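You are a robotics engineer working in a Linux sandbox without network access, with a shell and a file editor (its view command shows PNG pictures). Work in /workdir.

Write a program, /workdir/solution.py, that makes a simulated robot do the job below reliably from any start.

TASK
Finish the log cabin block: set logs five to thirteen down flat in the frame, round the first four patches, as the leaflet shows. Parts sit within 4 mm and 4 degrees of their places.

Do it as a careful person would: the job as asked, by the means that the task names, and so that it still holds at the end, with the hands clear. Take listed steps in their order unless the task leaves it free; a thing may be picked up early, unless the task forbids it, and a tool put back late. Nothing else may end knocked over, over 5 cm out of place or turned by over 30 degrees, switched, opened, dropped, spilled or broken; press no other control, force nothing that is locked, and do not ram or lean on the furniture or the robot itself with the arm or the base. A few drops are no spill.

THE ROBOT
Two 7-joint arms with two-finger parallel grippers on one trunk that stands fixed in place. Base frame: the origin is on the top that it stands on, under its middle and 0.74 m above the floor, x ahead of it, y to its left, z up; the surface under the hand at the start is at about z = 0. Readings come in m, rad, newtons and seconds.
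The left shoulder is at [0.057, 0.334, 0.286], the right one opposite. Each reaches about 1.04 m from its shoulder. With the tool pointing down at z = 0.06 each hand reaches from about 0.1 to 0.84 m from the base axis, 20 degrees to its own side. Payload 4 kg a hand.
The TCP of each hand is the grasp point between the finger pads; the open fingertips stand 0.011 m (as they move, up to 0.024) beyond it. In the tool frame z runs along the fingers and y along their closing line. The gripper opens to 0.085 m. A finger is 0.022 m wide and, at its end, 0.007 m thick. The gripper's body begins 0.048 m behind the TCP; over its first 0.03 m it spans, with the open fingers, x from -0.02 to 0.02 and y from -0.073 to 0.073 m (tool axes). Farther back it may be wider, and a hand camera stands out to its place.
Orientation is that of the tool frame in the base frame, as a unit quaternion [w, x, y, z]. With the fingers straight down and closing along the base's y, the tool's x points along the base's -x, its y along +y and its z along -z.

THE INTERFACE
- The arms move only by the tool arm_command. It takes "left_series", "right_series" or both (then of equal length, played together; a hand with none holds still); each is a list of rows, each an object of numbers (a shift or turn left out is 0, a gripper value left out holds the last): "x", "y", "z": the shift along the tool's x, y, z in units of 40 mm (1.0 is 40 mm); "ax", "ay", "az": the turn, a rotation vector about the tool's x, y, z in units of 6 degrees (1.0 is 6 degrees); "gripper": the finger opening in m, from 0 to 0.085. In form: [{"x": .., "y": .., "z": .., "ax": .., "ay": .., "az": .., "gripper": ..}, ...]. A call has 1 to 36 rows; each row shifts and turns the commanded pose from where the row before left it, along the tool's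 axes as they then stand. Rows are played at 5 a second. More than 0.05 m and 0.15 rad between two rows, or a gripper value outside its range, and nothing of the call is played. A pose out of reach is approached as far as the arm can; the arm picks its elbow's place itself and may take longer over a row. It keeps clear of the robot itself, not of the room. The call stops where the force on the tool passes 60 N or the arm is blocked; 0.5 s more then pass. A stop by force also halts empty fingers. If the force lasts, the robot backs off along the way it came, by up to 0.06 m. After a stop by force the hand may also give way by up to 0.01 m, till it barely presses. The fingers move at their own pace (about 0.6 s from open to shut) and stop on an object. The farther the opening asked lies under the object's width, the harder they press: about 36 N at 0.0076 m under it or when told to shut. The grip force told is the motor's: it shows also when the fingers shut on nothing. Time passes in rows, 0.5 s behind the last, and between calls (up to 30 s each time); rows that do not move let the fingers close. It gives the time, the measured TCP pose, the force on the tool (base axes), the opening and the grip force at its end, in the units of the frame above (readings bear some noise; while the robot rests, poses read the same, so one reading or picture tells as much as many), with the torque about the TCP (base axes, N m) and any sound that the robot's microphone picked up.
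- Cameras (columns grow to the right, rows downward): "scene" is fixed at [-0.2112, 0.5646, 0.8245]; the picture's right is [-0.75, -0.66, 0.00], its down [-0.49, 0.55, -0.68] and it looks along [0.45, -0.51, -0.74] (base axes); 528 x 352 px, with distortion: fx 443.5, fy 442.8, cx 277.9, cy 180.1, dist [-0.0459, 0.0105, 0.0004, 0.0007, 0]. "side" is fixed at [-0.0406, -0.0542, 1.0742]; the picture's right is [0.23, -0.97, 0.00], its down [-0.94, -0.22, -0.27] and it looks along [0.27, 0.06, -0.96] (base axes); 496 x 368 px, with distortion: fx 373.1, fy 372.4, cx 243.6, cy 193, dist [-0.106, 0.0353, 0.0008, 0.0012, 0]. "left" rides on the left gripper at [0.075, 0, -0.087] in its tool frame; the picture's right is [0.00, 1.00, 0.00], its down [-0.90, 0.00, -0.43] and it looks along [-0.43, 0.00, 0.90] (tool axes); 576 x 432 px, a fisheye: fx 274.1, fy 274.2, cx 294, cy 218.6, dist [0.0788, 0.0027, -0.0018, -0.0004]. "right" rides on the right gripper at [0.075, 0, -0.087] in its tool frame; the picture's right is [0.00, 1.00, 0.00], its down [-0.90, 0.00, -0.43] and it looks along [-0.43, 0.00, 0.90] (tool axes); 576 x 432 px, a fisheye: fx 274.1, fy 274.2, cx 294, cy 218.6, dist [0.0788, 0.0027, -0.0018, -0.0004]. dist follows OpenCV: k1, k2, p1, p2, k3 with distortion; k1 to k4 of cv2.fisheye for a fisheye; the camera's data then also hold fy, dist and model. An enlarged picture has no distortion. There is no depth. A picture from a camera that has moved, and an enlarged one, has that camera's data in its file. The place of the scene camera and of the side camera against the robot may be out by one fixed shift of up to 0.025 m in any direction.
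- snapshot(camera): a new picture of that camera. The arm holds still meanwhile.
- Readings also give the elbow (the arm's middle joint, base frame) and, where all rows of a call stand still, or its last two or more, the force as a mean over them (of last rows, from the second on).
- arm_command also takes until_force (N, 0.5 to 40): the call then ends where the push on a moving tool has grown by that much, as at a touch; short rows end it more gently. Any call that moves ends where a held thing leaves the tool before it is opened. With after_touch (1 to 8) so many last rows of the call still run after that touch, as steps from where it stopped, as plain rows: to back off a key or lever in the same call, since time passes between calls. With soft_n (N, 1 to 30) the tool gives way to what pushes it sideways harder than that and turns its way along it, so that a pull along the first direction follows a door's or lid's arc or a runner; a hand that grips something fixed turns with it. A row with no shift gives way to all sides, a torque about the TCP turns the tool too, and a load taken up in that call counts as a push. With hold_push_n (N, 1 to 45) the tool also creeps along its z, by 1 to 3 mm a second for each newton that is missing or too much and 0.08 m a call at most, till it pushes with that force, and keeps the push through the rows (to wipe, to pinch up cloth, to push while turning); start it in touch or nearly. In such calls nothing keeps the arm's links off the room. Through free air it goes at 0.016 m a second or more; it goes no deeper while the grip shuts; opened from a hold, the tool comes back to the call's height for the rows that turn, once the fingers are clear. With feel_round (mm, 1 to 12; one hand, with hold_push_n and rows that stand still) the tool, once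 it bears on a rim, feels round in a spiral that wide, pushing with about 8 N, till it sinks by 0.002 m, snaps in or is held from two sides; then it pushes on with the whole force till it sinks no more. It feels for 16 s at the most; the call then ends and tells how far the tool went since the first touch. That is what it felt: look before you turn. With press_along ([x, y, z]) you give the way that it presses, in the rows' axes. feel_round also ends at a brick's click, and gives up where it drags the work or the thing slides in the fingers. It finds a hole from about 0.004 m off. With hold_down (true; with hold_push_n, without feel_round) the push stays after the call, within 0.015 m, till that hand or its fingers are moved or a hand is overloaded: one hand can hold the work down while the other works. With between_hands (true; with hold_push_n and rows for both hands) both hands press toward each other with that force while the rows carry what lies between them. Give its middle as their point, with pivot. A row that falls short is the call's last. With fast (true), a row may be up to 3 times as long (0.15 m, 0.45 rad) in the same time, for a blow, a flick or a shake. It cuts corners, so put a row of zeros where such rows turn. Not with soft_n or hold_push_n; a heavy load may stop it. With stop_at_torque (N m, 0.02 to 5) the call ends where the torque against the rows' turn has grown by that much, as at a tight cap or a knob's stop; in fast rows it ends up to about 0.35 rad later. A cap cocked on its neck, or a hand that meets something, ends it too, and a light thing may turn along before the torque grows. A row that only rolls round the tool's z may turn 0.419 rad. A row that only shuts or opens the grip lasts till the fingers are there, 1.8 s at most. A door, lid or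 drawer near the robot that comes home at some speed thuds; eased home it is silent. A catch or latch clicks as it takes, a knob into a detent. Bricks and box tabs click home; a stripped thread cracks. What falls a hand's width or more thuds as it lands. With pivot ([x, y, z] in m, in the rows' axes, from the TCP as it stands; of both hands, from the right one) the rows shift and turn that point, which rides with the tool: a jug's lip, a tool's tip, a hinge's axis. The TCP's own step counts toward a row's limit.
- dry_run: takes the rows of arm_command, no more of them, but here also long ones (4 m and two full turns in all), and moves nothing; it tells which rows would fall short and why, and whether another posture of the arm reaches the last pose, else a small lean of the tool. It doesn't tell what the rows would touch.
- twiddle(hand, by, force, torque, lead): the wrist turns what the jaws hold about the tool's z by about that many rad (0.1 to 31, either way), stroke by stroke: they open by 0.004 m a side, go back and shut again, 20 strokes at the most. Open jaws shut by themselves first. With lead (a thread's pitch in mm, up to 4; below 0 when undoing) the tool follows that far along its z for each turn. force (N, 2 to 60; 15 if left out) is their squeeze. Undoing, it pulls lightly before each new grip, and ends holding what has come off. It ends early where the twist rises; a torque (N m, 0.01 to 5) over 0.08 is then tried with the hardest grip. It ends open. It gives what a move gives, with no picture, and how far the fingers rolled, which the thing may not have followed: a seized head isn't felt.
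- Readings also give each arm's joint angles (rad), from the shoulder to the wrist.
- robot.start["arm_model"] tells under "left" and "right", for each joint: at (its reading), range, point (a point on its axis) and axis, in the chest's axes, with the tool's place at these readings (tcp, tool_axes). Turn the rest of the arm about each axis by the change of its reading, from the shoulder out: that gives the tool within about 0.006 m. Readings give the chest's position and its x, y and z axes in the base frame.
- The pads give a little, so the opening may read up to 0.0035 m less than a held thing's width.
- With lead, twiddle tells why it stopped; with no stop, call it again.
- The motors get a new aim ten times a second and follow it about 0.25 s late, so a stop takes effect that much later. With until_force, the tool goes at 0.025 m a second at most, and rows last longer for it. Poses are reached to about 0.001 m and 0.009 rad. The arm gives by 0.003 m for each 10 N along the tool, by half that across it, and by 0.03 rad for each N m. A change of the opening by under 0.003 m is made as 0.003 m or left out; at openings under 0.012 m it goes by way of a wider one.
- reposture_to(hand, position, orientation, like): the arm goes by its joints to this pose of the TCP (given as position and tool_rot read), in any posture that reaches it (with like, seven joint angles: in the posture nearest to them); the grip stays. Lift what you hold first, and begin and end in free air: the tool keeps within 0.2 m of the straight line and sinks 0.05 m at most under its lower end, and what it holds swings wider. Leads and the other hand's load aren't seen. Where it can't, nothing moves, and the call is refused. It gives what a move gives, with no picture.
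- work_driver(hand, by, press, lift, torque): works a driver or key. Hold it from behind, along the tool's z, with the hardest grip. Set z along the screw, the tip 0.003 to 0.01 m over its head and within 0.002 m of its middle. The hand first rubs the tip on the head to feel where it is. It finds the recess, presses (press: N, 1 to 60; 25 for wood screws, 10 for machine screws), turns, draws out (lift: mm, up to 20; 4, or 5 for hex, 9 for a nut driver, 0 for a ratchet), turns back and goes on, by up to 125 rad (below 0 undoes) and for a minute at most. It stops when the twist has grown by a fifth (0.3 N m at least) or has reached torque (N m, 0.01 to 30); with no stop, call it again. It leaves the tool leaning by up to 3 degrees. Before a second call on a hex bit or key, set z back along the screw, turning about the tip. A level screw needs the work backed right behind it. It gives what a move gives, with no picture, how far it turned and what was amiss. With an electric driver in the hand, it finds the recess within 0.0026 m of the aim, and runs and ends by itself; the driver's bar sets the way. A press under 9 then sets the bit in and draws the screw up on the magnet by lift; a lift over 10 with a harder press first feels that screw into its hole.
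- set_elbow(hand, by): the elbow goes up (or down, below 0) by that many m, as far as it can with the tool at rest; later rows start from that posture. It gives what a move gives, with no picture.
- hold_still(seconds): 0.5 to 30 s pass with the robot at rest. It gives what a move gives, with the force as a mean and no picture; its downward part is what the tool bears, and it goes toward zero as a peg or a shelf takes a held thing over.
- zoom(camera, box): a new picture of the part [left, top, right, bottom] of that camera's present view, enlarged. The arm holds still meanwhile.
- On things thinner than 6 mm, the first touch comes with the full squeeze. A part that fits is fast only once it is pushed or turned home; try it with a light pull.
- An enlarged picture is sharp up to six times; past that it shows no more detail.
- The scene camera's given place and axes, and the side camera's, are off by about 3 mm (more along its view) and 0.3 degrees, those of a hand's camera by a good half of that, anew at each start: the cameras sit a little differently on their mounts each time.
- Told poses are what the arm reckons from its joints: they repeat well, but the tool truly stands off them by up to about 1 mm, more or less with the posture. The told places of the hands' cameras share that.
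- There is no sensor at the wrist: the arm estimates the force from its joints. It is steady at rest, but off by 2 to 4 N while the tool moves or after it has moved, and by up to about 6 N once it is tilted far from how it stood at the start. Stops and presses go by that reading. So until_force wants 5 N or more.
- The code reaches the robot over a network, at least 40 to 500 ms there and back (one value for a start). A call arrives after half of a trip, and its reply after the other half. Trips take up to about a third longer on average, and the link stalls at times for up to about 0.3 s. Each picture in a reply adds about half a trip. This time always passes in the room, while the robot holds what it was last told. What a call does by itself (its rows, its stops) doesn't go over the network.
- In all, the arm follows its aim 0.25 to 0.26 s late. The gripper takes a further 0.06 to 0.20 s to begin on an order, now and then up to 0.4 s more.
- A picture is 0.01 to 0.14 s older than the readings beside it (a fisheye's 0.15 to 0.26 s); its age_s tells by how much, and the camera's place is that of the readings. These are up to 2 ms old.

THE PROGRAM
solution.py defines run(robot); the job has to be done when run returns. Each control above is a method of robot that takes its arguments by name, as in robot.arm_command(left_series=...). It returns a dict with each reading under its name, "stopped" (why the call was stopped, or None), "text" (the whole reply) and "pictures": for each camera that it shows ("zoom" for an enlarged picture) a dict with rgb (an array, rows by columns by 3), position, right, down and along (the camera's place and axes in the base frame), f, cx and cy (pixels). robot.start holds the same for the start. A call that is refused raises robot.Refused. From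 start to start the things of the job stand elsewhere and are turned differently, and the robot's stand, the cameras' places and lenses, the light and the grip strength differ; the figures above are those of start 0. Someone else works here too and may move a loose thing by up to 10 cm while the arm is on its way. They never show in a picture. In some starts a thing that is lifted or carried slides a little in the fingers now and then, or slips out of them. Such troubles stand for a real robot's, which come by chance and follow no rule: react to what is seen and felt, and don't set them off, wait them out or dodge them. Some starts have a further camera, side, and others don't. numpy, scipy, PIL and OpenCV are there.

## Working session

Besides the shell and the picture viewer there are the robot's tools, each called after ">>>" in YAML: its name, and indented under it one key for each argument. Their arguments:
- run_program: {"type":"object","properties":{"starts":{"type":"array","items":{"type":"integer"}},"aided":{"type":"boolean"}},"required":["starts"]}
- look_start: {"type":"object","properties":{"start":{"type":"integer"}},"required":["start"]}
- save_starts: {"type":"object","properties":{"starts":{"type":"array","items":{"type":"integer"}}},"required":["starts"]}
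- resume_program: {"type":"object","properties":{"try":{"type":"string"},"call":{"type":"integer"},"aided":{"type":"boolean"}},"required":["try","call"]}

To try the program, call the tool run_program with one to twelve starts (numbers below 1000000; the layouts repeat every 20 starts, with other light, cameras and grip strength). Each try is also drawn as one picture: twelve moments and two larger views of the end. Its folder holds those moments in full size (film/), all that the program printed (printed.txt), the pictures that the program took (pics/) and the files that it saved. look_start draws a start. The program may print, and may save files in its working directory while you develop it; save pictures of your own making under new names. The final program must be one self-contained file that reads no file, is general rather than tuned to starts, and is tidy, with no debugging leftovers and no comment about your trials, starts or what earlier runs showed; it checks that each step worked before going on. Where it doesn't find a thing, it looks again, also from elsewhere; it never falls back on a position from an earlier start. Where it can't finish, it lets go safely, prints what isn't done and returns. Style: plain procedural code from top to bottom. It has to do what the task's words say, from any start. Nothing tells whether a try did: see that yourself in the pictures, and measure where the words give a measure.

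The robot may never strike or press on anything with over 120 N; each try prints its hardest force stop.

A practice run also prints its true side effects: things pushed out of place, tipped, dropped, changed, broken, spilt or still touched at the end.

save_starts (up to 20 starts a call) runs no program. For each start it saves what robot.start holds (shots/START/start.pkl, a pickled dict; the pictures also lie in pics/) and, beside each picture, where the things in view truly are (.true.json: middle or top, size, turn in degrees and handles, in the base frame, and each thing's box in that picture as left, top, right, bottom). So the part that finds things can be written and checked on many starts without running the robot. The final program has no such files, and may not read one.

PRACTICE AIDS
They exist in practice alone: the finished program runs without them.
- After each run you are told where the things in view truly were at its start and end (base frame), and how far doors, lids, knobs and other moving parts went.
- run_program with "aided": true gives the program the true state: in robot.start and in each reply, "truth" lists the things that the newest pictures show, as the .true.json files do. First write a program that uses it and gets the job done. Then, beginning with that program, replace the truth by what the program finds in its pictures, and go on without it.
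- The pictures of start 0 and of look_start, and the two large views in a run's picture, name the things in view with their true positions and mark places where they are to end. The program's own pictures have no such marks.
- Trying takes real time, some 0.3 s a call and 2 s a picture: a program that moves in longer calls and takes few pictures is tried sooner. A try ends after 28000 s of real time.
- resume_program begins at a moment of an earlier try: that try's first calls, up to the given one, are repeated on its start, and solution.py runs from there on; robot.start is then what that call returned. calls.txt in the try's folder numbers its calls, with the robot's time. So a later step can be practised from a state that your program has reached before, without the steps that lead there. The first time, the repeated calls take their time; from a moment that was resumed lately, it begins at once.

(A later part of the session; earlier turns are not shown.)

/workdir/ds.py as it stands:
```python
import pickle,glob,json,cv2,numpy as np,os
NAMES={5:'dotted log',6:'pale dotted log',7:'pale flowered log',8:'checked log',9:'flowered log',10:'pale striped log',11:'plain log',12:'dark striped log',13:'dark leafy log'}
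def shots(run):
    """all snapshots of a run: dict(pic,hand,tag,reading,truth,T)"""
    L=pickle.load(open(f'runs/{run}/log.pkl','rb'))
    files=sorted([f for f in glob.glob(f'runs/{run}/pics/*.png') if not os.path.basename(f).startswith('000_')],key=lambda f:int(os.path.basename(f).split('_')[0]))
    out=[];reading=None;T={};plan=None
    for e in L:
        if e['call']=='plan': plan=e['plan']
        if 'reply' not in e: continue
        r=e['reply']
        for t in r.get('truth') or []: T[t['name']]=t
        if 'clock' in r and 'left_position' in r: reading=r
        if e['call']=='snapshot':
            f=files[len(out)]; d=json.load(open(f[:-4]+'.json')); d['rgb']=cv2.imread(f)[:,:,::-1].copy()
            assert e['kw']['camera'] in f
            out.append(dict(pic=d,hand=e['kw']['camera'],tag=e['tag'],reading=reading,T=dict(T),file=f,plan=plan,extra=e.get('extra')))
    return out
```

```bash
cd /workdir && cat src/b_find.py src/b_fit.py
```

```text
# ---------------------------------------------------------------- finding things on the table

def from_above(views, images, z):
    """A map of the plane at height z, each cell from the nearest view that sees it; 0 where none does."""
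    cells = np.dstack([MAP, np.full(MAP.shape[:2], z)])
    merged, nearest = np.zeros(MAP.shape[:2], np.float32), np.full(MAP.shape[:2], np.inf)
    for view, image in zip(views, images):
        pixels = project(view, cells)
        distance = norm(cells - view["camera"][:3, 3], axis=-1)
        better = (sample(view["seen"].astype(np.float32), pixels) > 0.99) & (distance < nearest)
        merged[better], nearest[better] = sample(image, pixels)[better], distance[better]
    return merged


def pattern_scores(layer, rectangles, yaw):
    """For each cell of a map, the weighted means over rectangles (x, y, half x, half y, weight) round it."""
    reach = int(max(np.hypot(abs(x) + half_x, abs(y) + half_y) for x, y, half_x, half_y, _ in rectangles) / CELL) + 1
    along, across = np.tensordot(turn(z=-yaw)[:2, :2], np.mgrid[-reach:reach + 1, -reach:reach + 1] * CELL, 1)
    kernel = 0
    for x, y, half_x, half_y, weight in rectangles:
        inside = ramp((half_x - abs(along - x)) / CELL, -0.5, 0.5) * ramp((half_y - abs(across - y)) / CELL, -0.5, 0.5)
        kernel = kernel + weight * inside / inside.sum()
    return cv2.filter2D(layer, -1, kernel, borderType=cv2.BORDER_CONSTANT)


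def best_match(layer, rectangles, degrees, z=0.0):
    """The best score of a pattern on a map, and its pose."""
    best = -np.inf, None
    for yaw in np.radians(degrees):
        scores = pattern_scores(layer, rectangles, yaw)
        if scores.max() > best[0]:
            best = scores.max(), flat_pose(*MAP[np.unravel_index(scores.argmax(), scores.shape)], z, yaw)
    return best


def find_frame(views, like):
    """How well the best brown ring fits (1 at most), and its rough pose at the quarter turn nearest to like."""
    layer = from_above(views, [2 * view["brown"] - 1 for view in views], RIM_Z)
    ring = []
    for distance, weight in ((0.105, -1 / 16), (0.1233, 1 / 8), (0.145, -1 / 16)):
        for side in (-1, 1):
            ring += [(side * distance, 0, 0.006, 0.1, weight), (0, side * distance, 0.1, 0.006, weight)]
    return best_match(layer, ring, np.degrees(yaw_of(like)) + np.arange(-44, 45, 2))


def find_trays(views):
    """The poses of the trays, from the outlines of their floors."""
    floors = from_above(views, [view["tray"] for view in views], TRAY_Z) > 0.5
    floors = ~grow(~grow(floors, 9), 9)
    trays = []
    for outline in cv2.findContours(floors.astype(np.uint8), cv2.RETR_EXTERNAL, cv2.CHAIN_APPROX_SIMPLE)[0]:
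        corners = cv2.boxPoints(cv2.minAreaRect(outline))[:, ::-1] * CELL + MAP[0, 0]
        short, long = sorted([corners[1] - corners[0], corners[2] - corners[1]], key=norm)
        if norm([norm(short), norm(long)] - 2 * (np.array(TRAY_HALF) - TRAY_WALL)) < 0.04:
            trays.append(flat_pose(*corners.mean(axis=0), 0, np.arctan2(short[1], short[0])))
    return trays


def find_leaflet(views):
    """The middle of the leaflet's lower edge, x toward its back. None if unseen."""
    layer = from_above(views, [1 - 2 * np.maximum(view["table"], view["tray"]) for view in views], 0)
    half = LEAFLET_WIDTH / 2
    edge = [(0.012, 0, 0.012, half, 0.3), (-0.009, 0, 0.009, half, -0.3)]
    for side in (-1, 1):
        edge += [(0.012, side * (half - 0.015), 0.012, 0.015, 0.1), (0.012, side * (half + 0.015), 0.012, 0.015, -0.1)]
    score, leaflet = best_match(layer * (MAP[..., 0] > 0.35), edge, range(-24, 25, 2))
    return leaflet if score > 0.45 else None


def find_walls(views):
    """The x of the back wall and the y of the right wall, where the table ends."""
    table = MAP[~grow(from_above(views, [view["table"] for view in views], 0) < 0.8, 2)]
    return np.percentile(table[:, 0], 99.9), np.percentile(table[:, 1], 0.1)


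def log_evidence(job, view, number):
    """For each pixel, +1 where only a loose log explains its colour, -1 where this log cannot be."""
    colour = LOGS[number][0]
    alike = [(pose, half_size(other)) for other, pose in known_logs(job, number).items()
             if (LOGS[other][0] == "pale") == (colour == "pale")]
    if colour == "pale":
        alike.append((job["frame"] @ shift(z=RIM_Z), np.array([RIM_INNER, RIM_INNER, 0.008])))
    else:
        alike.append((job["frame"] @ shift(-0.0159, 0.0159, TOP_Z), np.array([0.0346, 0.0346, 0.001])))
    slope = np.arctan2(LEAFLET_HEIGHT, LEAFLET_DEPTH)
    alike.append((job["leaflet"] @ turn(y=-slope) @ shift(0.165), np.array([0.165, LEAFLET_WIDTH / 2, 0.003])))
    evidence = 2 * view[colour] - 1
    evidence = np.where(covered_by(view, cloth_boxes(job, number)), np.maximum(evidence, 0), evidence)
    return np.where(grow(covered_by(view, alike), 1), np.minimum(evidence, 0), evidence) * view["seen"]


def find_log(job, views, number):
    """How well the best bar of a log's colour and length fits (1 at most), and its rough pose."""
    layer = from_above(views, [log_evidence(job, view, number) for view in views], 0.02)
    half = LOGS[number][1] / 2
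    bar = [(0, 0, half, 0.009, 0.2)]
    for side in (-1, 1):
        bar += [(side * (half - 0.012), 0, 0.008, 0.009, 0.15), (side * (half + 0.014), 0, 0.008, 0.009, -0.15),
                (0, side * 0.028, half, 0.005, -0.1)]
    return best_match(layer, bar, range(0, 180, 4), z=0.014)


# ---------------------------------------------------------------- measuring the frame

def frame_marks(eye):
    """Points on the frame's lines and edges that show from an eye in its axes, their outward normals and their kinds.

    Kind 0 is a dark line, printed or between two patches; 1 has the brown rim inside it and 2 outside.
    """
    marks = []
    for quarter in range(4):
        side = turn(z=quarter * np.pi / 2)
        eye_out = eye @ side[:3, 0]
        lines = [(OUTER_LINE, -0.076, 0.076, FLOOR_Z, 0),
                 (BORDER, -0.1, 0.1, FLOOR_Z, 2) if eye_out < RIM_INNER else (RIM_INNER, -0.1, 0.1, RIM_Z, 2)]
        if eye_out < RIM_OUTER:
            lines.append((RIM_OUTER, -0.12, 0.12, RIM_Z, 1))
        if quarter in (1, 2):
            lines.append((SEAM, 0.023, 0.047, TOP_Z - 0.001, 0))
        marks += [(transform(side, [distance, along, z]), side[:3, 0], kind)
                  for distance, first, last, z, kind in lines for along in np.linspace(first, last, 25)]
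    return map(np.array, zip(*marks))


def match_marks(view, camera, frame, boxes, reach):
    """The marks that a view shows within reach pixels of where they are due, with their pixels and normals."""
    eye = transform(inv(frame), camera[:3, 3])
    points, outward, kinds = frame_marks(eye)
    pixels = project(view, transform(frame, points), camera)
    along = project(view, transform(frame, points + 0.001 * np.cross(outward, [0, 0, 1])), camera) - pixels
    normals = along[:, ::-1] * [1, -1] / norm(along, axis=1, keepdims=True)
    offsets = np.arange(-reach - 3, reach + 3.1, 0.25)
    profiles = sample(view["tones"], pixels[:, None] + normals[:, None] * offsets[:, None])
    light, brownness = profiles[..., 2], profiles[..., 0] + profiles[..., 1]
    ridge = np.minimum(light[:, :-24], light[:, 24:]) - light[:, 12:-12]
    steps = [(values[:, 8:-16] - values[:, 16:-8]) / 3 for values in (brownness, np.exp(light))]
    response = np.choose(kinds[:, None], [ridge, *steps])
    peak = response.argmax(axis=1)
    found = pixels + normals * offsets[12 + peak, None]
    due = sample(view["seen"].astype(np.float32), pixels[None])[0] > 0.99
    sight = transform(frame, points[:, None] + (eye - points)[:, None] * np.linspace(0.03, 0.5, 30)[:, None])
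    for box in boxes:
        due &= box_distance(sight, *box).min(axis=1) > 0.002
    good = due & (response.max(axis=1) > 0.05) & (peak > 0) & (peak < response.shape[1] - 1)
    return points[good], found[good], normals[good], points[due]


def fit_frame(views, frame, boxes, mount_spread=1e-6):
    """Fits the frame's marks in views from one hand, and the camera's mount too if it is given room.

    Gives the frame, the change to the mount and the share of marks that agree (the lesser of x and y).
    """
    spread = np.r_[0.02, 0.02, 0.0005, 0.002, 0.002, 0.1, np.full(3, mount_spread), np.full(3, 1.7 * mount_spread)]
    unknowns = np.zeros(12)

    def poses(values):
        return moved(frame, (values * spread)[:6]), moved(np.eye(4), (values * spread)[6:])

    def misses(values):
        pose, mount = poses(values)
        gaps = [np.sum((project(view, transform(pose, points), view["camera"] @ mount) - found) * normals, axis=1)
                for view, (points, found, normals, _) in zip(views, matches) if len(points)]
        gaps = np.concatenate([[], *gaps])
        return np.r_[gaps / (1 + (8 * gaps / reach) ** 2) ** 0.4, 2 * values]

    for reach in (14, 7, 3, 2):
        pose, mount = poses(unknowns)
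        matches = [match_marks(view, view["camera"] @ mount, pose, boxes, reach) for view in views]
        fit = least_squares(misses, unknowns, max_nfev=20)
        unknowns = fit.x
    agree = np.vstack([match[0] for match in matches])[abs(fit.fun[:-12]) < 0.32]
    due = np.vstack([match[3] for match in matches])
    counts = [np.bincount(abs(points[:, :2]).argmax(axis=1), minlength=2) for points in (agree, due)]
    return *poses(unknowns), min(counts[0] / np.maximum(counts[1], 12))


def leafiness(view, frame, mount):
    """For each quarter turn of the frame, how patterned the patch toward its y looks. The pink leaves belong there."""
    patch = [[[x, y, TOP_Z] for x in np.linspace(-0.047, 0.015, 32) for y in np.linspace(0.025, 0.047, 12)]]
    pixels = [project(view, transform(frame @ turn(z=quarter * np.pi / 2), patch), view["camera"] @ mount)
              for quarter in range(4)]
    return sample(view["tones"], np.vstack(pixels))[..., 0].std(axis=1)


# ---------------------------------------------------------------- measuring a log

def log_edges(number):
    """A log's edges as they show, a little inside its box since they are rounded."""
    return box_edges(half_size(number) - EDGE_INSET, 0.005)


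def outline_fields(job, view, number):
    """Three images that score a log's outline in a view.

    The flow of the first out of an outline is the sum of the colour evidence inside it. The second
    holds the direction and strength of edges, the third the height below which an edge is hidden.
    """
    shape = 640, 768
    spectrum = np.fft.rfft2(log_evidence(job, view, number), shape)
    waves = np.meshgrid(2 * np.pi * np.fft.rfftfreq(shape[1]), 2 * np.pi * np.fft.fftfreq(shape[0]))
    squared = np.maximum(waves[0] ** 2 + waves[1] ** 2, 1e-12)
    flow = [np.fft.irfft2(-1j * wave * spectrum / squared) + spectrum[0, 0].real * place / (2 * place.size)
            for wave, place in zip(waves, np.indices(shape)[::-1])]
    across, down = (cv2.Sobel(view["tones"] * np.float32([0.7, 0.7, 1]), -1, *order) / 8 for order in ((1, 0), (0, 1)))
    tensor = np.dstack([(a * b).sum(axis=-1) for a, b in ((across, across), (across, down), (down, down))])
    strength = blur(tensor[..., 0] + tensor[..., 2], 3) + 0.012 ** 2
    hidden_below = np.where(view["seen"], np.maximum(heights_seen(view, other_boxes(job, number)), 0), 1)
    return np.dstack(flow).astype(np.float32), tensor / strength[..., None], hidden_below.astype(np.float32)


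def outline_terms(view, fields, edges, poses):
    """For each pose of a log: the colour evidence inside its outline, its edges' support, and their shown length."""
    middles, extents, faces_a, faces_b = edges
    axes, origins = poses[:, :3, :3], poses[:, None, :3, 3]
    to_eye = (view["camera"][:3, 3] - origins) @ axes - middles
    facing_a, facing_b = (np.sum(to_eye * faces, axis=-1) / norm(to_eye, axis=-1) for faces in (faces_a, faces_b))
    ends = [(middles + side * extents) @ axes.swapaxes(1, 2) + origins for side in (-0.5, 0.5)]
    start, end = (project(view, points) for points in ends)
    pixels, normal_x, normal_y = (start + end) / 2, (end - start)[..., 1], (start - end)[..., 0]
    flow = sample(fields[0], np.clip(pixels, 0, [767, 639]))
    inside = (flow[..., 0] * normal_x + flow[..., 1] * normal_y) * (1.0 * (facing_b > 0) - (facing_a > 0))
    xx, xy, yy = sample(fields[1], pixels).transpose(2, 0, 1)
    support = np.sqrt(np.maximum(xx * normal_x ** 2 + 2 * xy * normal_x * normal_y + yy * normal_y ** 2, 0))
    shown = ramp(np.maximum(facing_a, facing_b), 0.05, 0.3)
    shown *= ramp(ends[0][..., 2] - 1 + sample(1 - fields[2], pixels), -0.005, -0.002)
    length = np.hypot(normal_x, normal_y)
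    return inside.sum(axis=1), np.sum(shown * (support - 0.7 * length), axis=1), np.sum(shown * length, axis=1)


def height_map(boxes, centre):
    """The tops of boxes round a point, at a pixel a millimetre."""
    heights = np.zeros((500, 500), np.float32)
    for pose, half in sorted(boxes, key=lambda box: box[0][2, 3] + box[1][2]):
        corners = transform(pose, CORNERS * (half - [0.0015, 0.0015, 0]))
        outline = (corners[:, :2] - centre) * 1000 + 250
        cv2.fillConvexPoly(heights, cv2.convexHull(outline.round().astype(np.int32)), corners[:, 2].max())
    return heights


def settle(number, poses, heights, centre):
    """How far each pose of a log must rise to touch a height map, and the gap that it would then tip into."""
    grid = np.mgrid[-1:1:15j, -1:1:13j, -1:1:5j].reshape(3, -1).T
    skin = grid[abs(grid[:, 1:]).max(axis=1) == 1] * (half_size(number) - EDGE_INSET)
    offsets = (skin @ poses[:, :3, :3].swapaxes(1, 2)).astype(np.float32)
    under = sample(heights, (offsets[..., :2] + (poses[:, None, :2, 3] - centre)) * 1000 + 250)
    gaps = offsets[..., 2] - under
    yaws = np.arctan2(poses[:, 1, 0], poses[:, 0, 0])[:, None].astype(np.float32)
    along = (offsets[..., 0] * np.cos(yaws) + offsets[..., 1] * np.sin(yaws)) / (LOGS[number][1] / WIDTH)
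    across = offsets[..., 1] * np.cos(yaws) - offsets[..., 0] * np.sin(yaws)
    halves = [np.min(gaps + (side * lever < 0), axis=1)
              for lever in (along, across, along + across, along - across) for side in (-1, 1)]
    lowest = gaps.min(axis=1)
    return EDGE_INSET - lowest - poses[:, 2, 3], np.max(halves, axis=0) - lowest


def fit_log(views, fields, number, guess, spread, supports=None):
    """The best score of a log's pose near a guess, and that pose.

    Spread holds how far it may be off: along, across, up, and in roll, pitch and yaw.
    With supports, a list of boxes, the log rests on them or on the table.
    """
    edges, level = log_edges(number), levelled(guess)
    heights = height_map(supports or [], guess[:2, 3])
    random = np.random.default_rng(0)

    def tried(steps):
        poses = np.tile(np.eye(4), (len(steps), 1, 1))
        poses[:, :3, 3] = (steps * spread)[:, :3]
        poses[:, :3, :3] = Rotation.from_euler("xyz", (steps * spread)[:, 3:]).as_matrix()
        poses, cost = level @ poses @ inv(level) @ guess, 10 * np.sum(steps ** 2, axis=1)
        if supports:
            rise, gap = settle(number, poses, heights, guess[:2, 3])
            poses[:, 2, 3] += rise + abs(steps[:, 2]) * spread[2]
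            cost += 5e5 * np.clip(gap - 0.001, 0, 0.004)
        colour, support, _ = np.sum([outline_terms(*seen, edges, poses) for seen in zip(views, fields)], axis=0)
        return colour + 3 * support - cost, poses

    count = 300 + int(1.2e7 * spread[0] * spread[1])
    steps = random.normal(size=(count, 6)) * random.uniform(0.2, 1.2, (count, 1))
    scores = np.concatenate([tried(part)[0] for part in np.array_split(steps, count // 500 + 1)])
    for size in np.geomspace(0.3, 0.003, 18):
        best = np.argsort(-scores)[:20]
        a, b, c = steps[random.choice(best, (3, 120))]
        new = a + 0.7 * (b - c) + size * random.normal(size=a.shape) * random.uniform(size=a.shape) ** 2
        steps, scores = np.vstack([steps[best], new]), np.r_[scores[best], tried(new)[0]]
    return scores.max(), tried(steps[[scores.argmax()]])[1][0]


def log_is_there(job, views, number, pose):
    """Whether the views bear a log's pose out, by its colour inside and the support of its edges."""
    core = pose, half_size(number) - [0.002, 0.002, HEIGHT / 2 - 0.001]
    colours = np.concatenate([[0], *(view[LOGS[number][0]][covered_by(view, [core]) & view["seen"]] for view in views)])
    terms = [outline_terms(view, outline_fields(job, view, number), log_edges(number), pose[None]) for view in views]
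    evidence, support, length = np.sum(terms, axis=0)[:, 0]
    return colours.mean() > 0.65 and support / max(length, 100) + 0.15 * ramp(evidence / len(colours), 0, 1) > 0.12


def views_agree(views, number, pose):
    """How well two views agree on the pattern of a log's upper face if it lies at a pose (1 at most)."""
    up, half = abs(pose[2, :3]).argmax(), half_size(number)
    face = np.insert(np.mgrid[-0.95:0.95:120j, -0.75:0.75:16j].transpose(1, 2, 0), up, np.sign(pose[2, up]), axis=-1)
    patterns, clear = [], True
    for view in views:
        pixels = project(view, transform(pose, face * half))
        patch = sample(view["tones"], pixels)
        patch -= blur(patch, 2.5)
        patterns.append(patch - cv2.blur(patch, (1, 31)))
        clear &= sample(grow(~view["seen"], 6).astype(np.float32), pixels) == 0
    first, second = (np.array_split(pattern[clear], 5) for pattern in (patterns[0], patterns[-1]))
    return np.median([np.sum(a * b) / (norm(a) * norm(b) + 1e-6) for a, b in zip(first, second)])


def flat_fit(job, views, number, guess, supports=None):
    """The pose of a log that lies flat near a guess."""
    fields = [outline_fields(job, view, number) for view in views]
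    return fit_log(views, fields, number, guess, np.array([0.005, 0.005, 0, 0, 0, 0.07]), supports)[1]


def resting_pose(job, views, number, guess, reach):
    """The pose of a log that lies within about reach of a guess: flat, on its side or leaning."""
    fields = [outline_fields(job, view, number) for view in views]
    level, supports = levelled(guess), other_boxes(job, number)
    flat = np.array([reach, reach, 0, 0, 0, 12 * reach])
    leaning = flat + [0, 0, 0.001, 0.2, 0.07, 0]
    fits = []
    for roll, spread, doubt in ((0, flat, 0), (np.pi / 2, flat, 100),
                                (0, leaning, 700), (-0.65, leaning, 700), (0.65, leaning, 700)):
        score, pose = fit_log(views, fields, number, level @ turn(x=roll), spread, supports)
        fits.append((score - doubt + 3000 * ramp(views_agree(views, number, pose), 0.3, 1), pose))
    return same_way(max(fits, key=lambda fit: fit[0])[1], level)
```

```bash
cd /workdir && cat src/c_plan.py src/x_log.py; cat fin.py ev4.py
```

```text
# ---------------------------------------------------------------- reach and clearance

def wrist_of(tool):
    return transform(tool, [0, 0, -WRIST])


def wrist_twist(hand, tool):
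    """How far the camera's side is turned from pointing away from the shoulder."""
    x, y, _ = wrist_of(tool) - SHOULDERS[hand]
    return wrap(yaw_of(tool) - np.arctan2(y, x))


def joints_for(hand, tool, near=np.zeros(7)):
    """The elbow-up joint angles for a tool pose that lie nearest to near, or None."""
    side = SIDES[hand]
    wrist = wrist_of(tool) - SHOULDERS[hand]
    span = norm(wrist)
    bend = (span ** 2 - UPPER_ARM ** 2 - FOREARM ** 2) / (2 * UPPER_ARM * FOREARM)
    if abs(bend) >= 1:
        return None
    elbow = np.arccos(bend)
    bearing = np.arctan2(wrist[1], wrist[0])
    lean = np.arccos(wrist[2] / span) - np.arctan2(FOREARM * np.sin(elbow), UPPER_ARM + FOREARM * bend)
    rest = turn(y=-lean - elbow) @ turn(z=-bearing) @ tool @ turn(z=np.pi)
    roll, tilt = np.arctan2(rest[1, 2], rest[0, 2]), np.arccos(np.clip(rest[2, 2], -1, 1))
    spin = yaw_of(turn(y=-tilt) @ turn(z=-roll) @ rest)
    options = [near + wrap(np.array([-side * bearing, lean, 0, elbow, side * a, b, side * c]) - near)
               for a, b, c in ((roll, tilt, spin), (roll + np.pi, -tilt, spin + np.pi))]
    joints = min(options, key=lambda option: abs(option[4] - near[4]))
    return joints if np.all((joints > JOINT_LOW) & (joints < JOINT_HIGH)) else None


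def link_spheres(tool, elbow):
    """Spheres that stand for the hand and the forearm."""
    forearm = np.linspace(wrist_of(tool), elbow, 5)[1:]
    return (np.vstack([transform(tool, HAND_SPHERES[:, :3]), forearm]),
            np.r_[HAND_SPHERES[:, 3], np.full(len(forearm), 0.05)])


def room_distance(job, points):
    """The distance of points from the leaflet, the walls, the trunk and the arms' feet."""
    x, y, z = points.T
    depth, across, _ = transform(inv(job["leaflet"]), points).T
    over_face = (z * LEAFLET_DEPTH - depth * LEAFLET_HEIGHT) / np.hypot(LEAFLET_DEPTH, LEAFLET_HEIGHT)
    over = np.maximum(over_face, z - LEAFLET_HEIGHT)
    beside = np.abs(across) - LEAFLET_WIDTH / 2
    leaflet = np.hypot(np.maximum(over, 0), np.maximum(beside, 0)) + np.minimum(np.maximum(over, beside), 0)
    back, right = job["walls"]
    pole = np.hypot(x + 0.24 * (z - 0.11), y) - 0.02
    bracket = box_distance(points, shift(-0.015, 0, 0.104), [0.094, 0.023, 0.012])
    posts = [np.hypot(np.hypot(x - top[0], y - top[1]), np.maximum(z - top[2], 0)) - 0.05
             for top in ([0, 0, 0.06], *SHOULDERS.values())]
    return np.min([leaflet, back - x, y - right, pole, bracket, *posts], axis=0)


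def clearance(job, hand, tool, joints):
    """How far the hand and forearm stay from the room and from the other arm."""
    bearing, lean = -SIDES[hand] * joints[0], joints[1]
    elbow = SHOULDERS[hand] + transform(turn(z=bearing) @ turn(y=lean), [0, 0, UPPER_ARM])
    points, radii = link_spheres(tool, elbow)
    other = other_hand(hand)
    other_elbow = np.array(job["reading"][other + "_elbow"])
    other_points, other_radii = link_spheres(job["aim"][other], other_elbow)
    other_points = np.vstack([other_points, np.linspace(SHOULDERS[other], other_elbow, 7)])
    other_radii = np.r_[other_radii, np.full(7, 0.055)]
    to_other = (norm(points[:, None] - other_points, axis=-1) - other_radii).min(axis=1) - 0.015
    return np.min(np.minimum(room_distance(job, points), to_other) - radii)


def path_clearance(job, hand, path):
    """The least clearance along a path of tool poses; -1 where the arm cannot follow it.

    A wrist that is nearly wound up counts as little clearance too.
    """
    least, joints = 1.0, np.zeros(7)
    for tool in path:
        joints = joints_for(hand, tool, joints)
        if joints is None:
            return -1.0
        least = min(least, clearance(job, hand, tool, joints), 0.05 * (3.25 - abs(joints[6])))
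    return least


def sweep(hand, start, end, bulge=0.0, lead=0.0, rise=0.0):
    """A path on which the wrist swings round the shoulder.

    It bulges outward and rises by so much; with lead it swings early, or late if below 0.
    """
    ends = []
    for tool in (start, end):
        x, y, z = wrist_of(tool) - SHOULDERS[hand]
        bearing = np.arctan2(y, x)
        ends.append(np.array([np.hypot(x, y), bearing, z, bearing + wrist_twist(hand, tool)]))
    change = ends[1] - ends[0]
    detour = np.array([bulge, lead * change[1], rise, lead * change[3]])
    tilt = rotation_vector(inv(start) @ turn(z=-change[3]) @ end)
    path = []
    for part in np.linspace(0, 1, 13):
        radius, bearing, z, yaw = ends[0] + part * change + 4 * part * (1 - part) * detour
        tool = turn(z=yaw - ends[0][3]) @ start @ turn(*(part * tilt))
        tool[:3, 3] = SHOULDERS[hand] + [radius * np.cos(bearing), radius * np.sin(bearing), z] + WRIST * tool[:3, 2]
        path.append(tool)
    return path


def carry_path(job, hand, number, grip, start, end):
    """The clearest low way for a held log from one tool pose to another, and its clearance."""
    outline = np.array(list(itertools.product(np.linspace(-1, 1, 5), (-1, 1), (-1, 1)))) * half_size(number)

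    def room_on(path):
        swept = np.vstack([transform(tool @ inv(grip), outline) for tool in path])
        return min(path_clearance(job, hand, path), room_distance(job, swept).min())

    enough = min(0.03, room_on([start]), room_on([end])) - 0.003
    best = None, -1.0
    for rise, lead, bulge in itertools.product((0, 0.06), (0, -0.25, 0.25), (0, -0.06, 0.06, -0.12)):
        if best[1] >= enough:
            break
        path = sweep(hand, start, end, bulge, lead, rise)
        room = room_on(path) - 0.2 * rise
        if room > best[1]:
            best = path, room
    return best


# ---------------------------------------------------------------- choosing a grip

def finger_points(tool, opening):
    """Points on the ends of the fingers, which grow thicker behind their tips."""
    return transform(tool, [[x, side * (opening / 2 + out), fingertip(opening) - back]
                            for x in np.linspace(-FINGER_WIDTH / 2, FINGER_WIDTH / 2, 7) for side in (-1, 1)
                            for back in (0, 0.005, 0.012) for out in ((0, 0.007, 0.013) if back else (0, 0.007))])


def finger_room(job, number, tool, opening):
    """How far the open fingertips stay from the table and from all things but one log."""
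    points = finger_points(tool, opening)
    return min(points[:, 2].min(), *(box_distance(points, *box).min() for box in other_boxes(job, number)))


def grip_choices(number):
    """All grips across a log with its near end in the camera's view, the soundest first.

    A grip is the tool's pose in the log's axes. A deep one holds best; pitch about the
    closing line brings logs near an arm's foot into reach.
    """
    half, choices = half_size(number)[0], []
    for offset, degrees, depth in itertools.product(np.arange(-0.08, 0.081, 0.01), range(-30, 41, 5), (0.0125, 0.0065)):
        pitch = np.radians(degrees)
        tips = HEIGHT / 2 - depth + FINGER_WIDTH / 2 * abs(np.sin(pitch))
        grip = hand_down(offset, 0, tips, 0) @ turn(y=pitch) @ shift(z=-fingertip(WIDTH))
        near_end = transform(inv(grip @ CAMERA_MOUNT), [half, 0, HEIGHT / 2])
        if abs(offset) < 0.7 * half and -near_end[1] < 0.86 * near_end[2] and (depth > 0.01 or abs(degrees) <= 15):
            cost = (offset / 0.025) ** 2 + abs(offset) / 0.03 + (degrees / 18) ** 2 + abs(degrees) / 15
            cost += max(-degrees, 0) / 15 + 6 * (depth < 0.01)
            choices += [(cost, turn(z=facing) @ grip) for facing in (0, np.pi)]
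    return sorted(choices, key=lambda choice: choice[0])


def carried(log):
    return at_height(levelled(log), CARRY_Z)


def plan_transfer(job, number, goal):
    """The best hand, grip and opening to take a log to a goal, or None if no hand can get there.

    Its "fingers" is the room that they have beside the log; with none, the log has to be freed first.
    """
    log = job["logs"][number]
    best, best_cost = None, np.inf
    for grip_cost, grip in grip_choices(number):
        if grip_cost >= best_cost:
            break
        take, lifted = log @ grip, carried(log) @ grip
        fingers, opening = max((min(finger_room(job, number, take, WIDTH + gap), 0.003) - loss, WIDTH + gap)
                               for gap, loss in ((0.012, 0), (0.006, 0.001)))
        grip_cost += 1500 * (0.003 - fingers) if fingers > 0 else 30
        for hand in SIDES:
            barred = any(hand == used and norm(take - tool) < 0.012 for used, tool in job["barred"])
            if barred or grip_cost >= best_cost:
                continue
            take_room = path_clearance(job, hand, [take, lifted, shift(z=0.09) @ take])
            for end_for_end in (np.eye(4), turn(z=np.pi)) if take_room > 0.004 else ():
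                put, over = (pose @ end_for_end @ grip for pose in (goal, carried(goal)))
                room = min(take_room, path_clearance(job, hand, [put, shift(z=0.04) @ over]))
                reach = max(norm(wrist_of(tool) - SHOULDERS[hand]) for tool in (take, over))
                twist = abs(wrist_twist(hand, over) - wrist_twist(hand, take))
                cost = grip_cost + 12 * max(reach - 0.55, 0) + 0.2 * twist ** 2 + 15 * (hand not in job["eyes"])
                if room < 0.004 or cost >= best_cost:
                    continue
                room = min(room, carry_path(job, hand, number, grip, lifted, over)[1])
                cost += 150 * max(0.025 - room, 0)
                if room >= 0.004 and cost < best_cost:
                    best_cost = cost
                    best = dict(hand=hand, grip=grip, opening=opening, fingers=fingers, end_for_end=end_for_end)
    return best


import pickle, time, traceback, sys, copy
NAMES={5:'dotted log',6:'pale dotted log',7:'pale flowered log',8:'checked log',9:'flowered log',10:'pale striped log',11:'plain log',12:'dark striped log',13:'dark leafy log'}
G={}
class Rec:
    def __init__(s,robot): s.r=robot; s.start=robot.start; s.Refused=robot.Refused; s.log=[]; s.T={}; s.note(robot.start)
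    def note(s,r):
        for t in r.get('truth') or []: s.T[t['name']]=t
    def __getattr__(s,name):
        def f(**kw):
            fr=sys._getframe(1); st=[]; n=None; job=None
            while fr and fr.f_code.co_name!='run':
                st.append(fr.f_code.co_name); n=n or fr.f_locals.get('number'); job=job or fr.f_locals.get('job'); fr=fr.f_back
            tag=f"{n} "+'<'.join(x for x in st if x not in('look','move','work_on','lay','<listcomp>','set_opening','reposture','wrapped'))
            if time.time()-G['t0']>G.get('limit',5000): raise RuntimeError('harness time limit')
            try: r=getattr(s.r,name)(**kw)
            except s.r.Refused as ex:
                s.log.append(dict(call=name,tag=tag,kw=kw,refused=str(ex))); raise
            s.note(r); e=dict(call=name,tag=tag,kw=kw,reply={k:v for k,v in r.items() if k!='pictures'})
            if name=='snapshot' and job: e['extra']=copy.deepcopy({k:v for k,v in job.items() if k!='robot'})
            s.log.append(e); return r
        return f
def spy(name):
    fn=globals()[name]
    def wrapped(*a,**k):
        r=fn(*a,**k)
        G['R'].log.append(dict(call='spy',tag=name,args=copy.deepcopy([x for x in a if isinstance(x,(int,float,str,np.ndarray))]),result=copy.deepcopy(r))); return r
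    globals()[name]=wrapped
for _n in('resting_pose','log_is_there','plan_transfer','fit_frame','find_log','find_frame','in_place'): spy(_n)
_run=run
def run(robot):
    G['R']=R=Rec(robot); G['t0']=t0=time.time()
    try: _run(R)
    except RuntimeError as ex: print(ex)
    except Exception: traceback.print_exc()
    pickle.dump(R.log,open('log.pkl','wb')); print('real',round(time.time()-t0))
"""final errors from the last truth of logged runs"""
from off import *
import glob
for run in sorted(glob.glob(f'runs/{sys.argv[1]}*')):
    T={}
    for e in pickle.load(open(run+'/log.pkl','rb')):
        for t in (e.get('reply') or {}).get('truth') or []: T[t['name']]=t
    F=at_height(tp(T['block frame']),0); o=[]
    for n in LOGS:
        t=T[NAMES[n]]; P=place_of(F,n); D=inv(P)@same_way(tp(t),P); o.append(f"{n}:{norm(D[:3,3])*1e3:.1f}"+(f"T{t['tilt']}" if t['tilt'] else ''))
    print(run[5:],*o)
"""per run: logs that needed more than the plain routine"""
import sys,glob,pickle,itertools
for run in sorted(glob.glob(f'runs/{sys.argv[1]}*')):
    D={};i=0
    for e in pickle.load(open(run+'/log.pkl','rb')):
        if e['call']=='spy': continue
        i+=1; n,tag=e['tag'].split(' ',1); top=tag.split('<')[-1]; top='seek' if n=='5' and top in('survey','calibrate') else top; r=e.get('reply') or {}
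        a=[top[:5]]
        if 'refused' in e: a.append(f'REFUSED{i}')
        if r.get('stopped') and 'slide' not in tag: a.append(('SLIP' if 'left the tool' in r['stopped'] else 'STOP:'+tag[:7])+str(i))
        if 'out of reach' in r.get('text','') and e['call']!='set_elbow': a.append(f'REACH{i}')
        L=D.setdefault(n,[])
        for x in a:
            if not L or L[-1].rstrip('0123456789@')!=x: L.append(x+(f'@{i}' if x in('slide','push_','toppl') else ''))
    print(run[9:],{n:' '.join(L) for n,L in D.items() if n!='None' and L!=['seek','appro','trans'] or n=='None' and L!=['calib','park']and L!=['calib']})
```

>>> run_program:
  starts: [209,82,86]
  aided: true

```text
start 209: the program ran to its end; ended at 994 s after 403 calls; force stops 0; side effects: none; picture: runs/029_start209/film.png
truly, at the start (base frame, m): block frame middle [0.277, 0.12, 0.017], turned -3.0 degrees; pale flowered log middle [0.156, 0.434, 0.016], turned -86.0 degrees; dark striped log middle [0.218, 0.445, 0.016], turned -88.0 degrees; dotted log middle [0.28, 0.44, 0.016], turned -87.0 degrees; pale striped log middle [0.448, 0.158, 0.008], turned -90.0 degrees; checked log middle [0.404, 0.445, 0.016], turned -86.0 degrees; flowered log middle [0.467, -0.201, 0.008], turned -94.0 degrees; pale dotted log middle [0.258, -0.165, 0.016], turned -91.0 degrees; dark leafy log middle [0.32, -0.173, 0.016], turned -89.0 degrees; plain log middle [0.382, -0.164, 0.016], turned -92.0 degrees; log cabin leaflet middle [0.582, 0.137, 0.133], turned -91.0 degrees; teal log tray middle [0.289, -0.169, 0.006], turned -90.0 degrees; blue log tray middle [0.28, 0.444, 0.006], turned -87.0 degrees
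truly, at the end (base frame, m): block frame middle [0.277, 0.12, 0.017], turned -3.0 degrees; pale flowered log middle [0.21, 0.108, 0.026], turned 87.0 degrees; dark striped log middle [0.267, 0.219, 0.026], turned 176.0 degrees; dotted log middle [0.311, 0.118, 0.026], turned -93.0 degrees; pale striped log middle [0.271, 0.022, 0.026], turned 176.0 degrees; checked log middle [0.265, 0.187, 0.026], turned 177.0 degrees; flowered log middle [0.343, 0.116, 0.026], turned -94.0 degrees; pale dotted log middle [0.273, 0.054, 0.026], turned -3.0 degrees; dark leafy log middle [0.375, 0.114, 0.026], turned -94.0 degrees; plain log middle [0.178, 0.11, 0.026], turned -93.0 degrees
real 1115

start 82: the program ran to its end; ended at 3215 s after 1177 calls; force stops 0; side effects: none; picture: runs/029_start82/film.png
truly, at the start (base frame, m): block frame middle [0.32, -0.023, 0.017], turned -86.0 degrees; pale flowered log middle [0.082, 0.142, 0.008], turned -126.0 degrees; dark striped log middle [0.275, 0.244, 0.016], turned 88.0 degrees; dotted log middle [0.349, 0.266, 0.016], turned -89.0 degrees; pale striped log middle [0.603, 0.308, 0.008], turned 111.0 degrees; checked log middle [0.413, 0.226, 0.016], turned 75.0 degrees; flowered log middle [0.233, -0.369, 0.016], turned -71.0 degrees; pale dotted log middle [0.3, -0.331, 0.016], turned -89.0 degrees; dark leafy log middle [0.362, -0.337, 0.016], turned -88.0 degrees; plain log middle [0.424, -0.327, 0.016], turned -90.0 degrees; blue log tray middle [0.349, 0.27, 0.006], turned -90.0 degrees; log cabin leaflet middle [0.629, -0.03, 0.133], turned -90.0 degrees; teal log tray middle [0.331, -0.334, 0.006], turned -88.0 degrees
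truly, at the end (base frame, m): block frame middle [0.32, -0.023, 0.017], turned -86.0 degrees; pale flowered log middle [0.298, 0.043, 0.026], turned -176.0 degrees; dark striped log middle [0.275, 0.244, 0.016], turned 88.0 degrees; dotted log middle [0.322, -0.057, 0.026], turned -176.0 degrees; pale striped log middle [0.603, 0.308, 0.008], turned 111.0 degrees; checked log middle [0.385, -0.002, 0.026], turned 94.0 degrees; flowered log middle [0.327, -0.088, 0.026], turned 4.0 degrees; pale dotted log middle [0.253, -0.027, 0.026], turned -86.0 degrees; dark leafy log middle [0.362, -0.337, 0.016], turned -88.0 degrees; plain log middle [0.424, -0.327, 0.016], turned -90.0 degrees; teal log tray middle [0.331, -0.334, 0.006], turned -88.0 degrees; log cabin leaflet middle [0.629, -0.03, 0.133], turned -90.0 degrees; blue log tray middle [0.349, 0.27, 0.006], turned -90.0 degrees
log 9 was moved
log 9 was pushed out of its place
log 10 is not where it was
log 9 was pushed out of its place
log 10 is not where it was
log 9 was pushed out of its place
log 5 is not where it was
log 5 was moved
the fingers did not close on log 5
log 5 was moved
log 5 was moved
log 5 was moved
log 5 was moved
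log 5 was moved
log 5 was moved
log 5 is not where it was
log 5 was moved
log 5 was moved
log 5 was moved
log 5 was moved
log 5 is not where it was
log 5 was moved
Stopped: log 10 did not get into its place. Not laid: logs [5, 6, 7, 8, 9, 10, 11, 12, 13].
real 3630

start 86: the program ran to its end; ended at 1257 s after 598 calls; force stops 0; side effects: none; picture: runs/029_start86/film.png
truly, at the start (base frame, m): block frame middle [0.258, 0.068, 0.017], turned -97.0 degrees; pale flowered log middle [0.175, 0.366, 0.016], turned -88.0 degrees; dark striped log middle [0.237, 0.374, 0.016], turned -91.0 degrees; dotted log middle [0.299, 0.366, 0.016], turned -90.0 degrees; pale striped log middle [0.361, 0.374, 0.016], turned -92.0 degrees; checked log middle [0.566, 0.387, 0.008], turned 130.0 degrees; flowered log middle [0.19, -0.257, 0.016], turned -85.0 degrees; pale dotted log middle [0.251, -0.245, 0.016], turned -87.0 degrees; dark leafy log middle [0.314, -0.248, 0.016], turned -86.0 degrees; plain log middle [0.375, -0.236, 0.016], turned -88.0 degrees; log cabin leaflet middle [0.576, 0.062, 0.133], turned -88.0 degrees; blue log tray middle [0.299, 0.37, 0.006], turned -90.0 degrees; teal log tray middle [0.282, -0.247, 0.006], turned -86.0 degrees
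truly, at the end (base frame, m): block frame middle [0.258, 0.068, 0.017], turned -97.0 degrees; pale flowered log middle [0.25, 0.136, 0.026], turned -7.0 degrees; dark striped log middle [0.358, 0.072, 0.026], turned -97.0 degrees; dotted log middle [0.254, 0.034, 0.026], turned -7.0 degrees; pale striped log middle [0.16, 0.08, 0.026], turned -97.0 degrees; checked log middle [0.325, 0.076, 0.026], turned 83.0 degrees; flowered log middle [0.251, 0.002, 0.026], turned 173.0 degrees; pale dotted log middle [0.192, 0.076, 0.026], turned -97.0 degrees; dark leafy log middle [0.246, -0.03, 0.026], turned -7.0 degrees; plain log middle [0.254, 0.168, 0.026], turned -7.0 degrees
log 6 was moved
the hand did not get over log 7
the hand did not get over log 7
the hand did not get over log 7
the hand did not get over log 7
the hand did not get over log 7
the hand did not get over log 7
the hand did not get over log 7
the hand did not get over log 7
the hand did not get over log 7
the hand did not get over log 7
the hand did not get over log 7
the hand did not get over log 7
the hand did not get over log 7
log 6 was pushed out of its place
real 1556
```

```bash
cd /workdir && python3 fin.py 029 && python3 ev4.py 029; cat t49.py; cat ev3.py
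```

```text
029_start209 5:0.9 6:0.8 7:0.6 8:0.6 9:0.8 10:0.9 11:0.7 12:0.7 13:0.9
029_start82 5:0.9 6:0.8 7:1.6 8:0.6 9:2.8 10:509.7 11:420.7 12:282.8 13:218.9
029_start86 5:0.7 6:0.2 7:0.4 8:1.2 9:1.1 10:0.3 11:0.4 12:0.4 13:0.3
start209 {'9': 'seek appro push_@201 appro trans'}
start82 {'5': 'seek appro trans appro seek appro trans seek appro trans seek appro trans seek appro trans seek appro trans seek appro trans appro trans appro trans appro seek appro trans appro trans seek appro trans appro trans appro seek appro trans', '6': 'seek appro trans appro slide@114', '9': 'seek appro trans appro trans appro', '10': 'seek toppl@311 appro push_@332 appro seek appro push_@421 appro seek toppl@501'}
start86 {'5': 'seek appro trans appro', '6': 'seek appro trans appro trans appro', '7': 'seek appro REFUSED133 appro REFUSED135 appro REFUSED136 appro REFUSED138 appro REFUSED139 appro REFUSED140 appro REFUSED141 appro REFUSED142 appro REFUSED143 appro REFUSED144 appro REFUSED145 appro REFUSED146 appro REFUSED148 appro REFUSED149 appro REFUSED151 appro REFUSED152 appro REFUSED154 appro REFUSED155 appro REFUSED157 appro REFUSED158 appro REFUSED159 appro REFUSED160 appro REFUSED161 appro REFUSED162 appro REFUSED163 appro REFUSED164 appro REFUSED165 appro REFUSED166 appro REFUSED168 appro REFUSED169 appro REFUSED171 appro REFUSED172 appro REFUSED195 appro REFUSED197 appro REFUSED198 appro REFUSED200 appro REFUSED201 appro push_@207 REACH218 push_@219 appro REACH221 appro REACH222 appro REACH223 appro REACH224 appro push_@253 REACH262 push_@263 appro trans', '8': 'seek appro trans STOP:let_go<331 trans appro trans'}
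"""pictures and true poses (base frame) of log n between calls a and b"""
from off import *
run,n,a,b=sys.argv[1],*map(int,sys.argv[2:5]); i=0;k=-1;T={};ks=[];last=None
for e in pickle.load(open(f'runs/{run}/log.pkl','rb')):
    if e['call']=='spy':
        if a<=i<=b and e['tag']=='plan_transfer': r=e['result']; print('  plan',r and (r['hand'],round(r['fingers']*1e3,1),round(r['grip'][0,3]*1e3)),end='')
        continue
    i+=1; r=e.get('reply') or {}; k+=e['call']=='snapshot'
    for t in r.get('truth') or []: T[t['name']]=t
    if a<=i<=b:
        t=T[NAMES[n]]; s=(t['centre'],t['yaw'],t['tilt'])
        if e['call']=='snapshot' and s!=last: print('\n',i,'p',k,e['tag'][:22],*s,end=''); last=s
        if r.get('stopped'): print('\n',i,e['tag'][:22],r['stopped'][:70],end='')
print()
"""one line per inspect: true pose in place axes, and the fit's error; plus actions in between"""
import sys,glob,pickle,numpy as np,os
exec(open('src/a_head.py').read())
from ds import NAMES
np.set_printoptions(precision=0,suppress=True,linewidth=170)
def tp(t): return flat_pose(*t['centre'],np.radians(t['yaw']))
lim=int(os.environ.get('LIM',5)); only=[int(a) for a in sys.argv[2:]]
for run in sorted(glob.glob(f'runs/{sys.argv[1]}*')):
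    if not os.path.exists(run+'/log.pkl'): continue
    L=pickle.load(open(run+'/log.pkl','rb')); T={}; tag=''; i=0; pic=0; acts=[]; lines={}
    for e in L:
        r=e.get('reply')
        if e['call']!='spy':
            i+=1; tag=e['tag']; pic+=e['call']=='snapshot'
            for k,s in(('survey','Sv'),('grasp','G'),('set_in','In'),('set_aside','As'),('slide','Sl'),('topple','To'),('push_free','Pu'),('seek','Sk')):
                if k in tag and 'inspect' not in tag and s not in acts: acts.append(s)
        if r:
            for t in r.get('truth') or []: T[t['name']]=t
            if r.get('stopped') and 'left the tool' in r['stopped']: acts.append('SLIP')
            elif r.get('stopped') and 'slide' not in tag: acts.append('stop')
        if e['call']=='spy' and e['tag']=='log_is_there' and 'grasp' not in tag:
            n=e['args'][0]; x=e['args'][1] if e['result'] else None; t=T[NAMES[n]]; P=place_of(at_height(tp(T['block frame']),0),n); D=inv(P)@same_way(tp(t),P); tl=min(t['tilt'],180-t['tilt'])
            if x is None: f='NONE'
            else:
                E=inv(tp(t))@levelled(x); ft=np.degrees(np.arccos(min(1,abs(x[2,2])))); d=norm(E[:3,3])*1e3; y=abs(np.degrees(wrap(yaw_of(E),np.pi)))
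                f='' if d<2 and y<1.5 and abs(ft-tl)<4 else f'FIT{d:.0f}/{y:.0f}/t{ft:.0f}'
            if 'inspect' in tag or f:
                if acts or f: lines.setdefault(n,[]).append(f"{'+'.join(acts)}>[{i}p{pic-1}]{D[0,3]*1e3:.0f},{D[1,3]*1e3:.0f},{D[2,3]*1e3:.0f} y{np.degrees(yaw_of(D)):.0f}"+(f" T{tl}" if tl else '')+(' '+f if f else ''))
                acts=[]
    print(run[5:])
    for n,l in lines.items():
        if not only or n in only: print(' ',n,' | '.join(l[:lim]),'...' if len(l)>lim else '')
```

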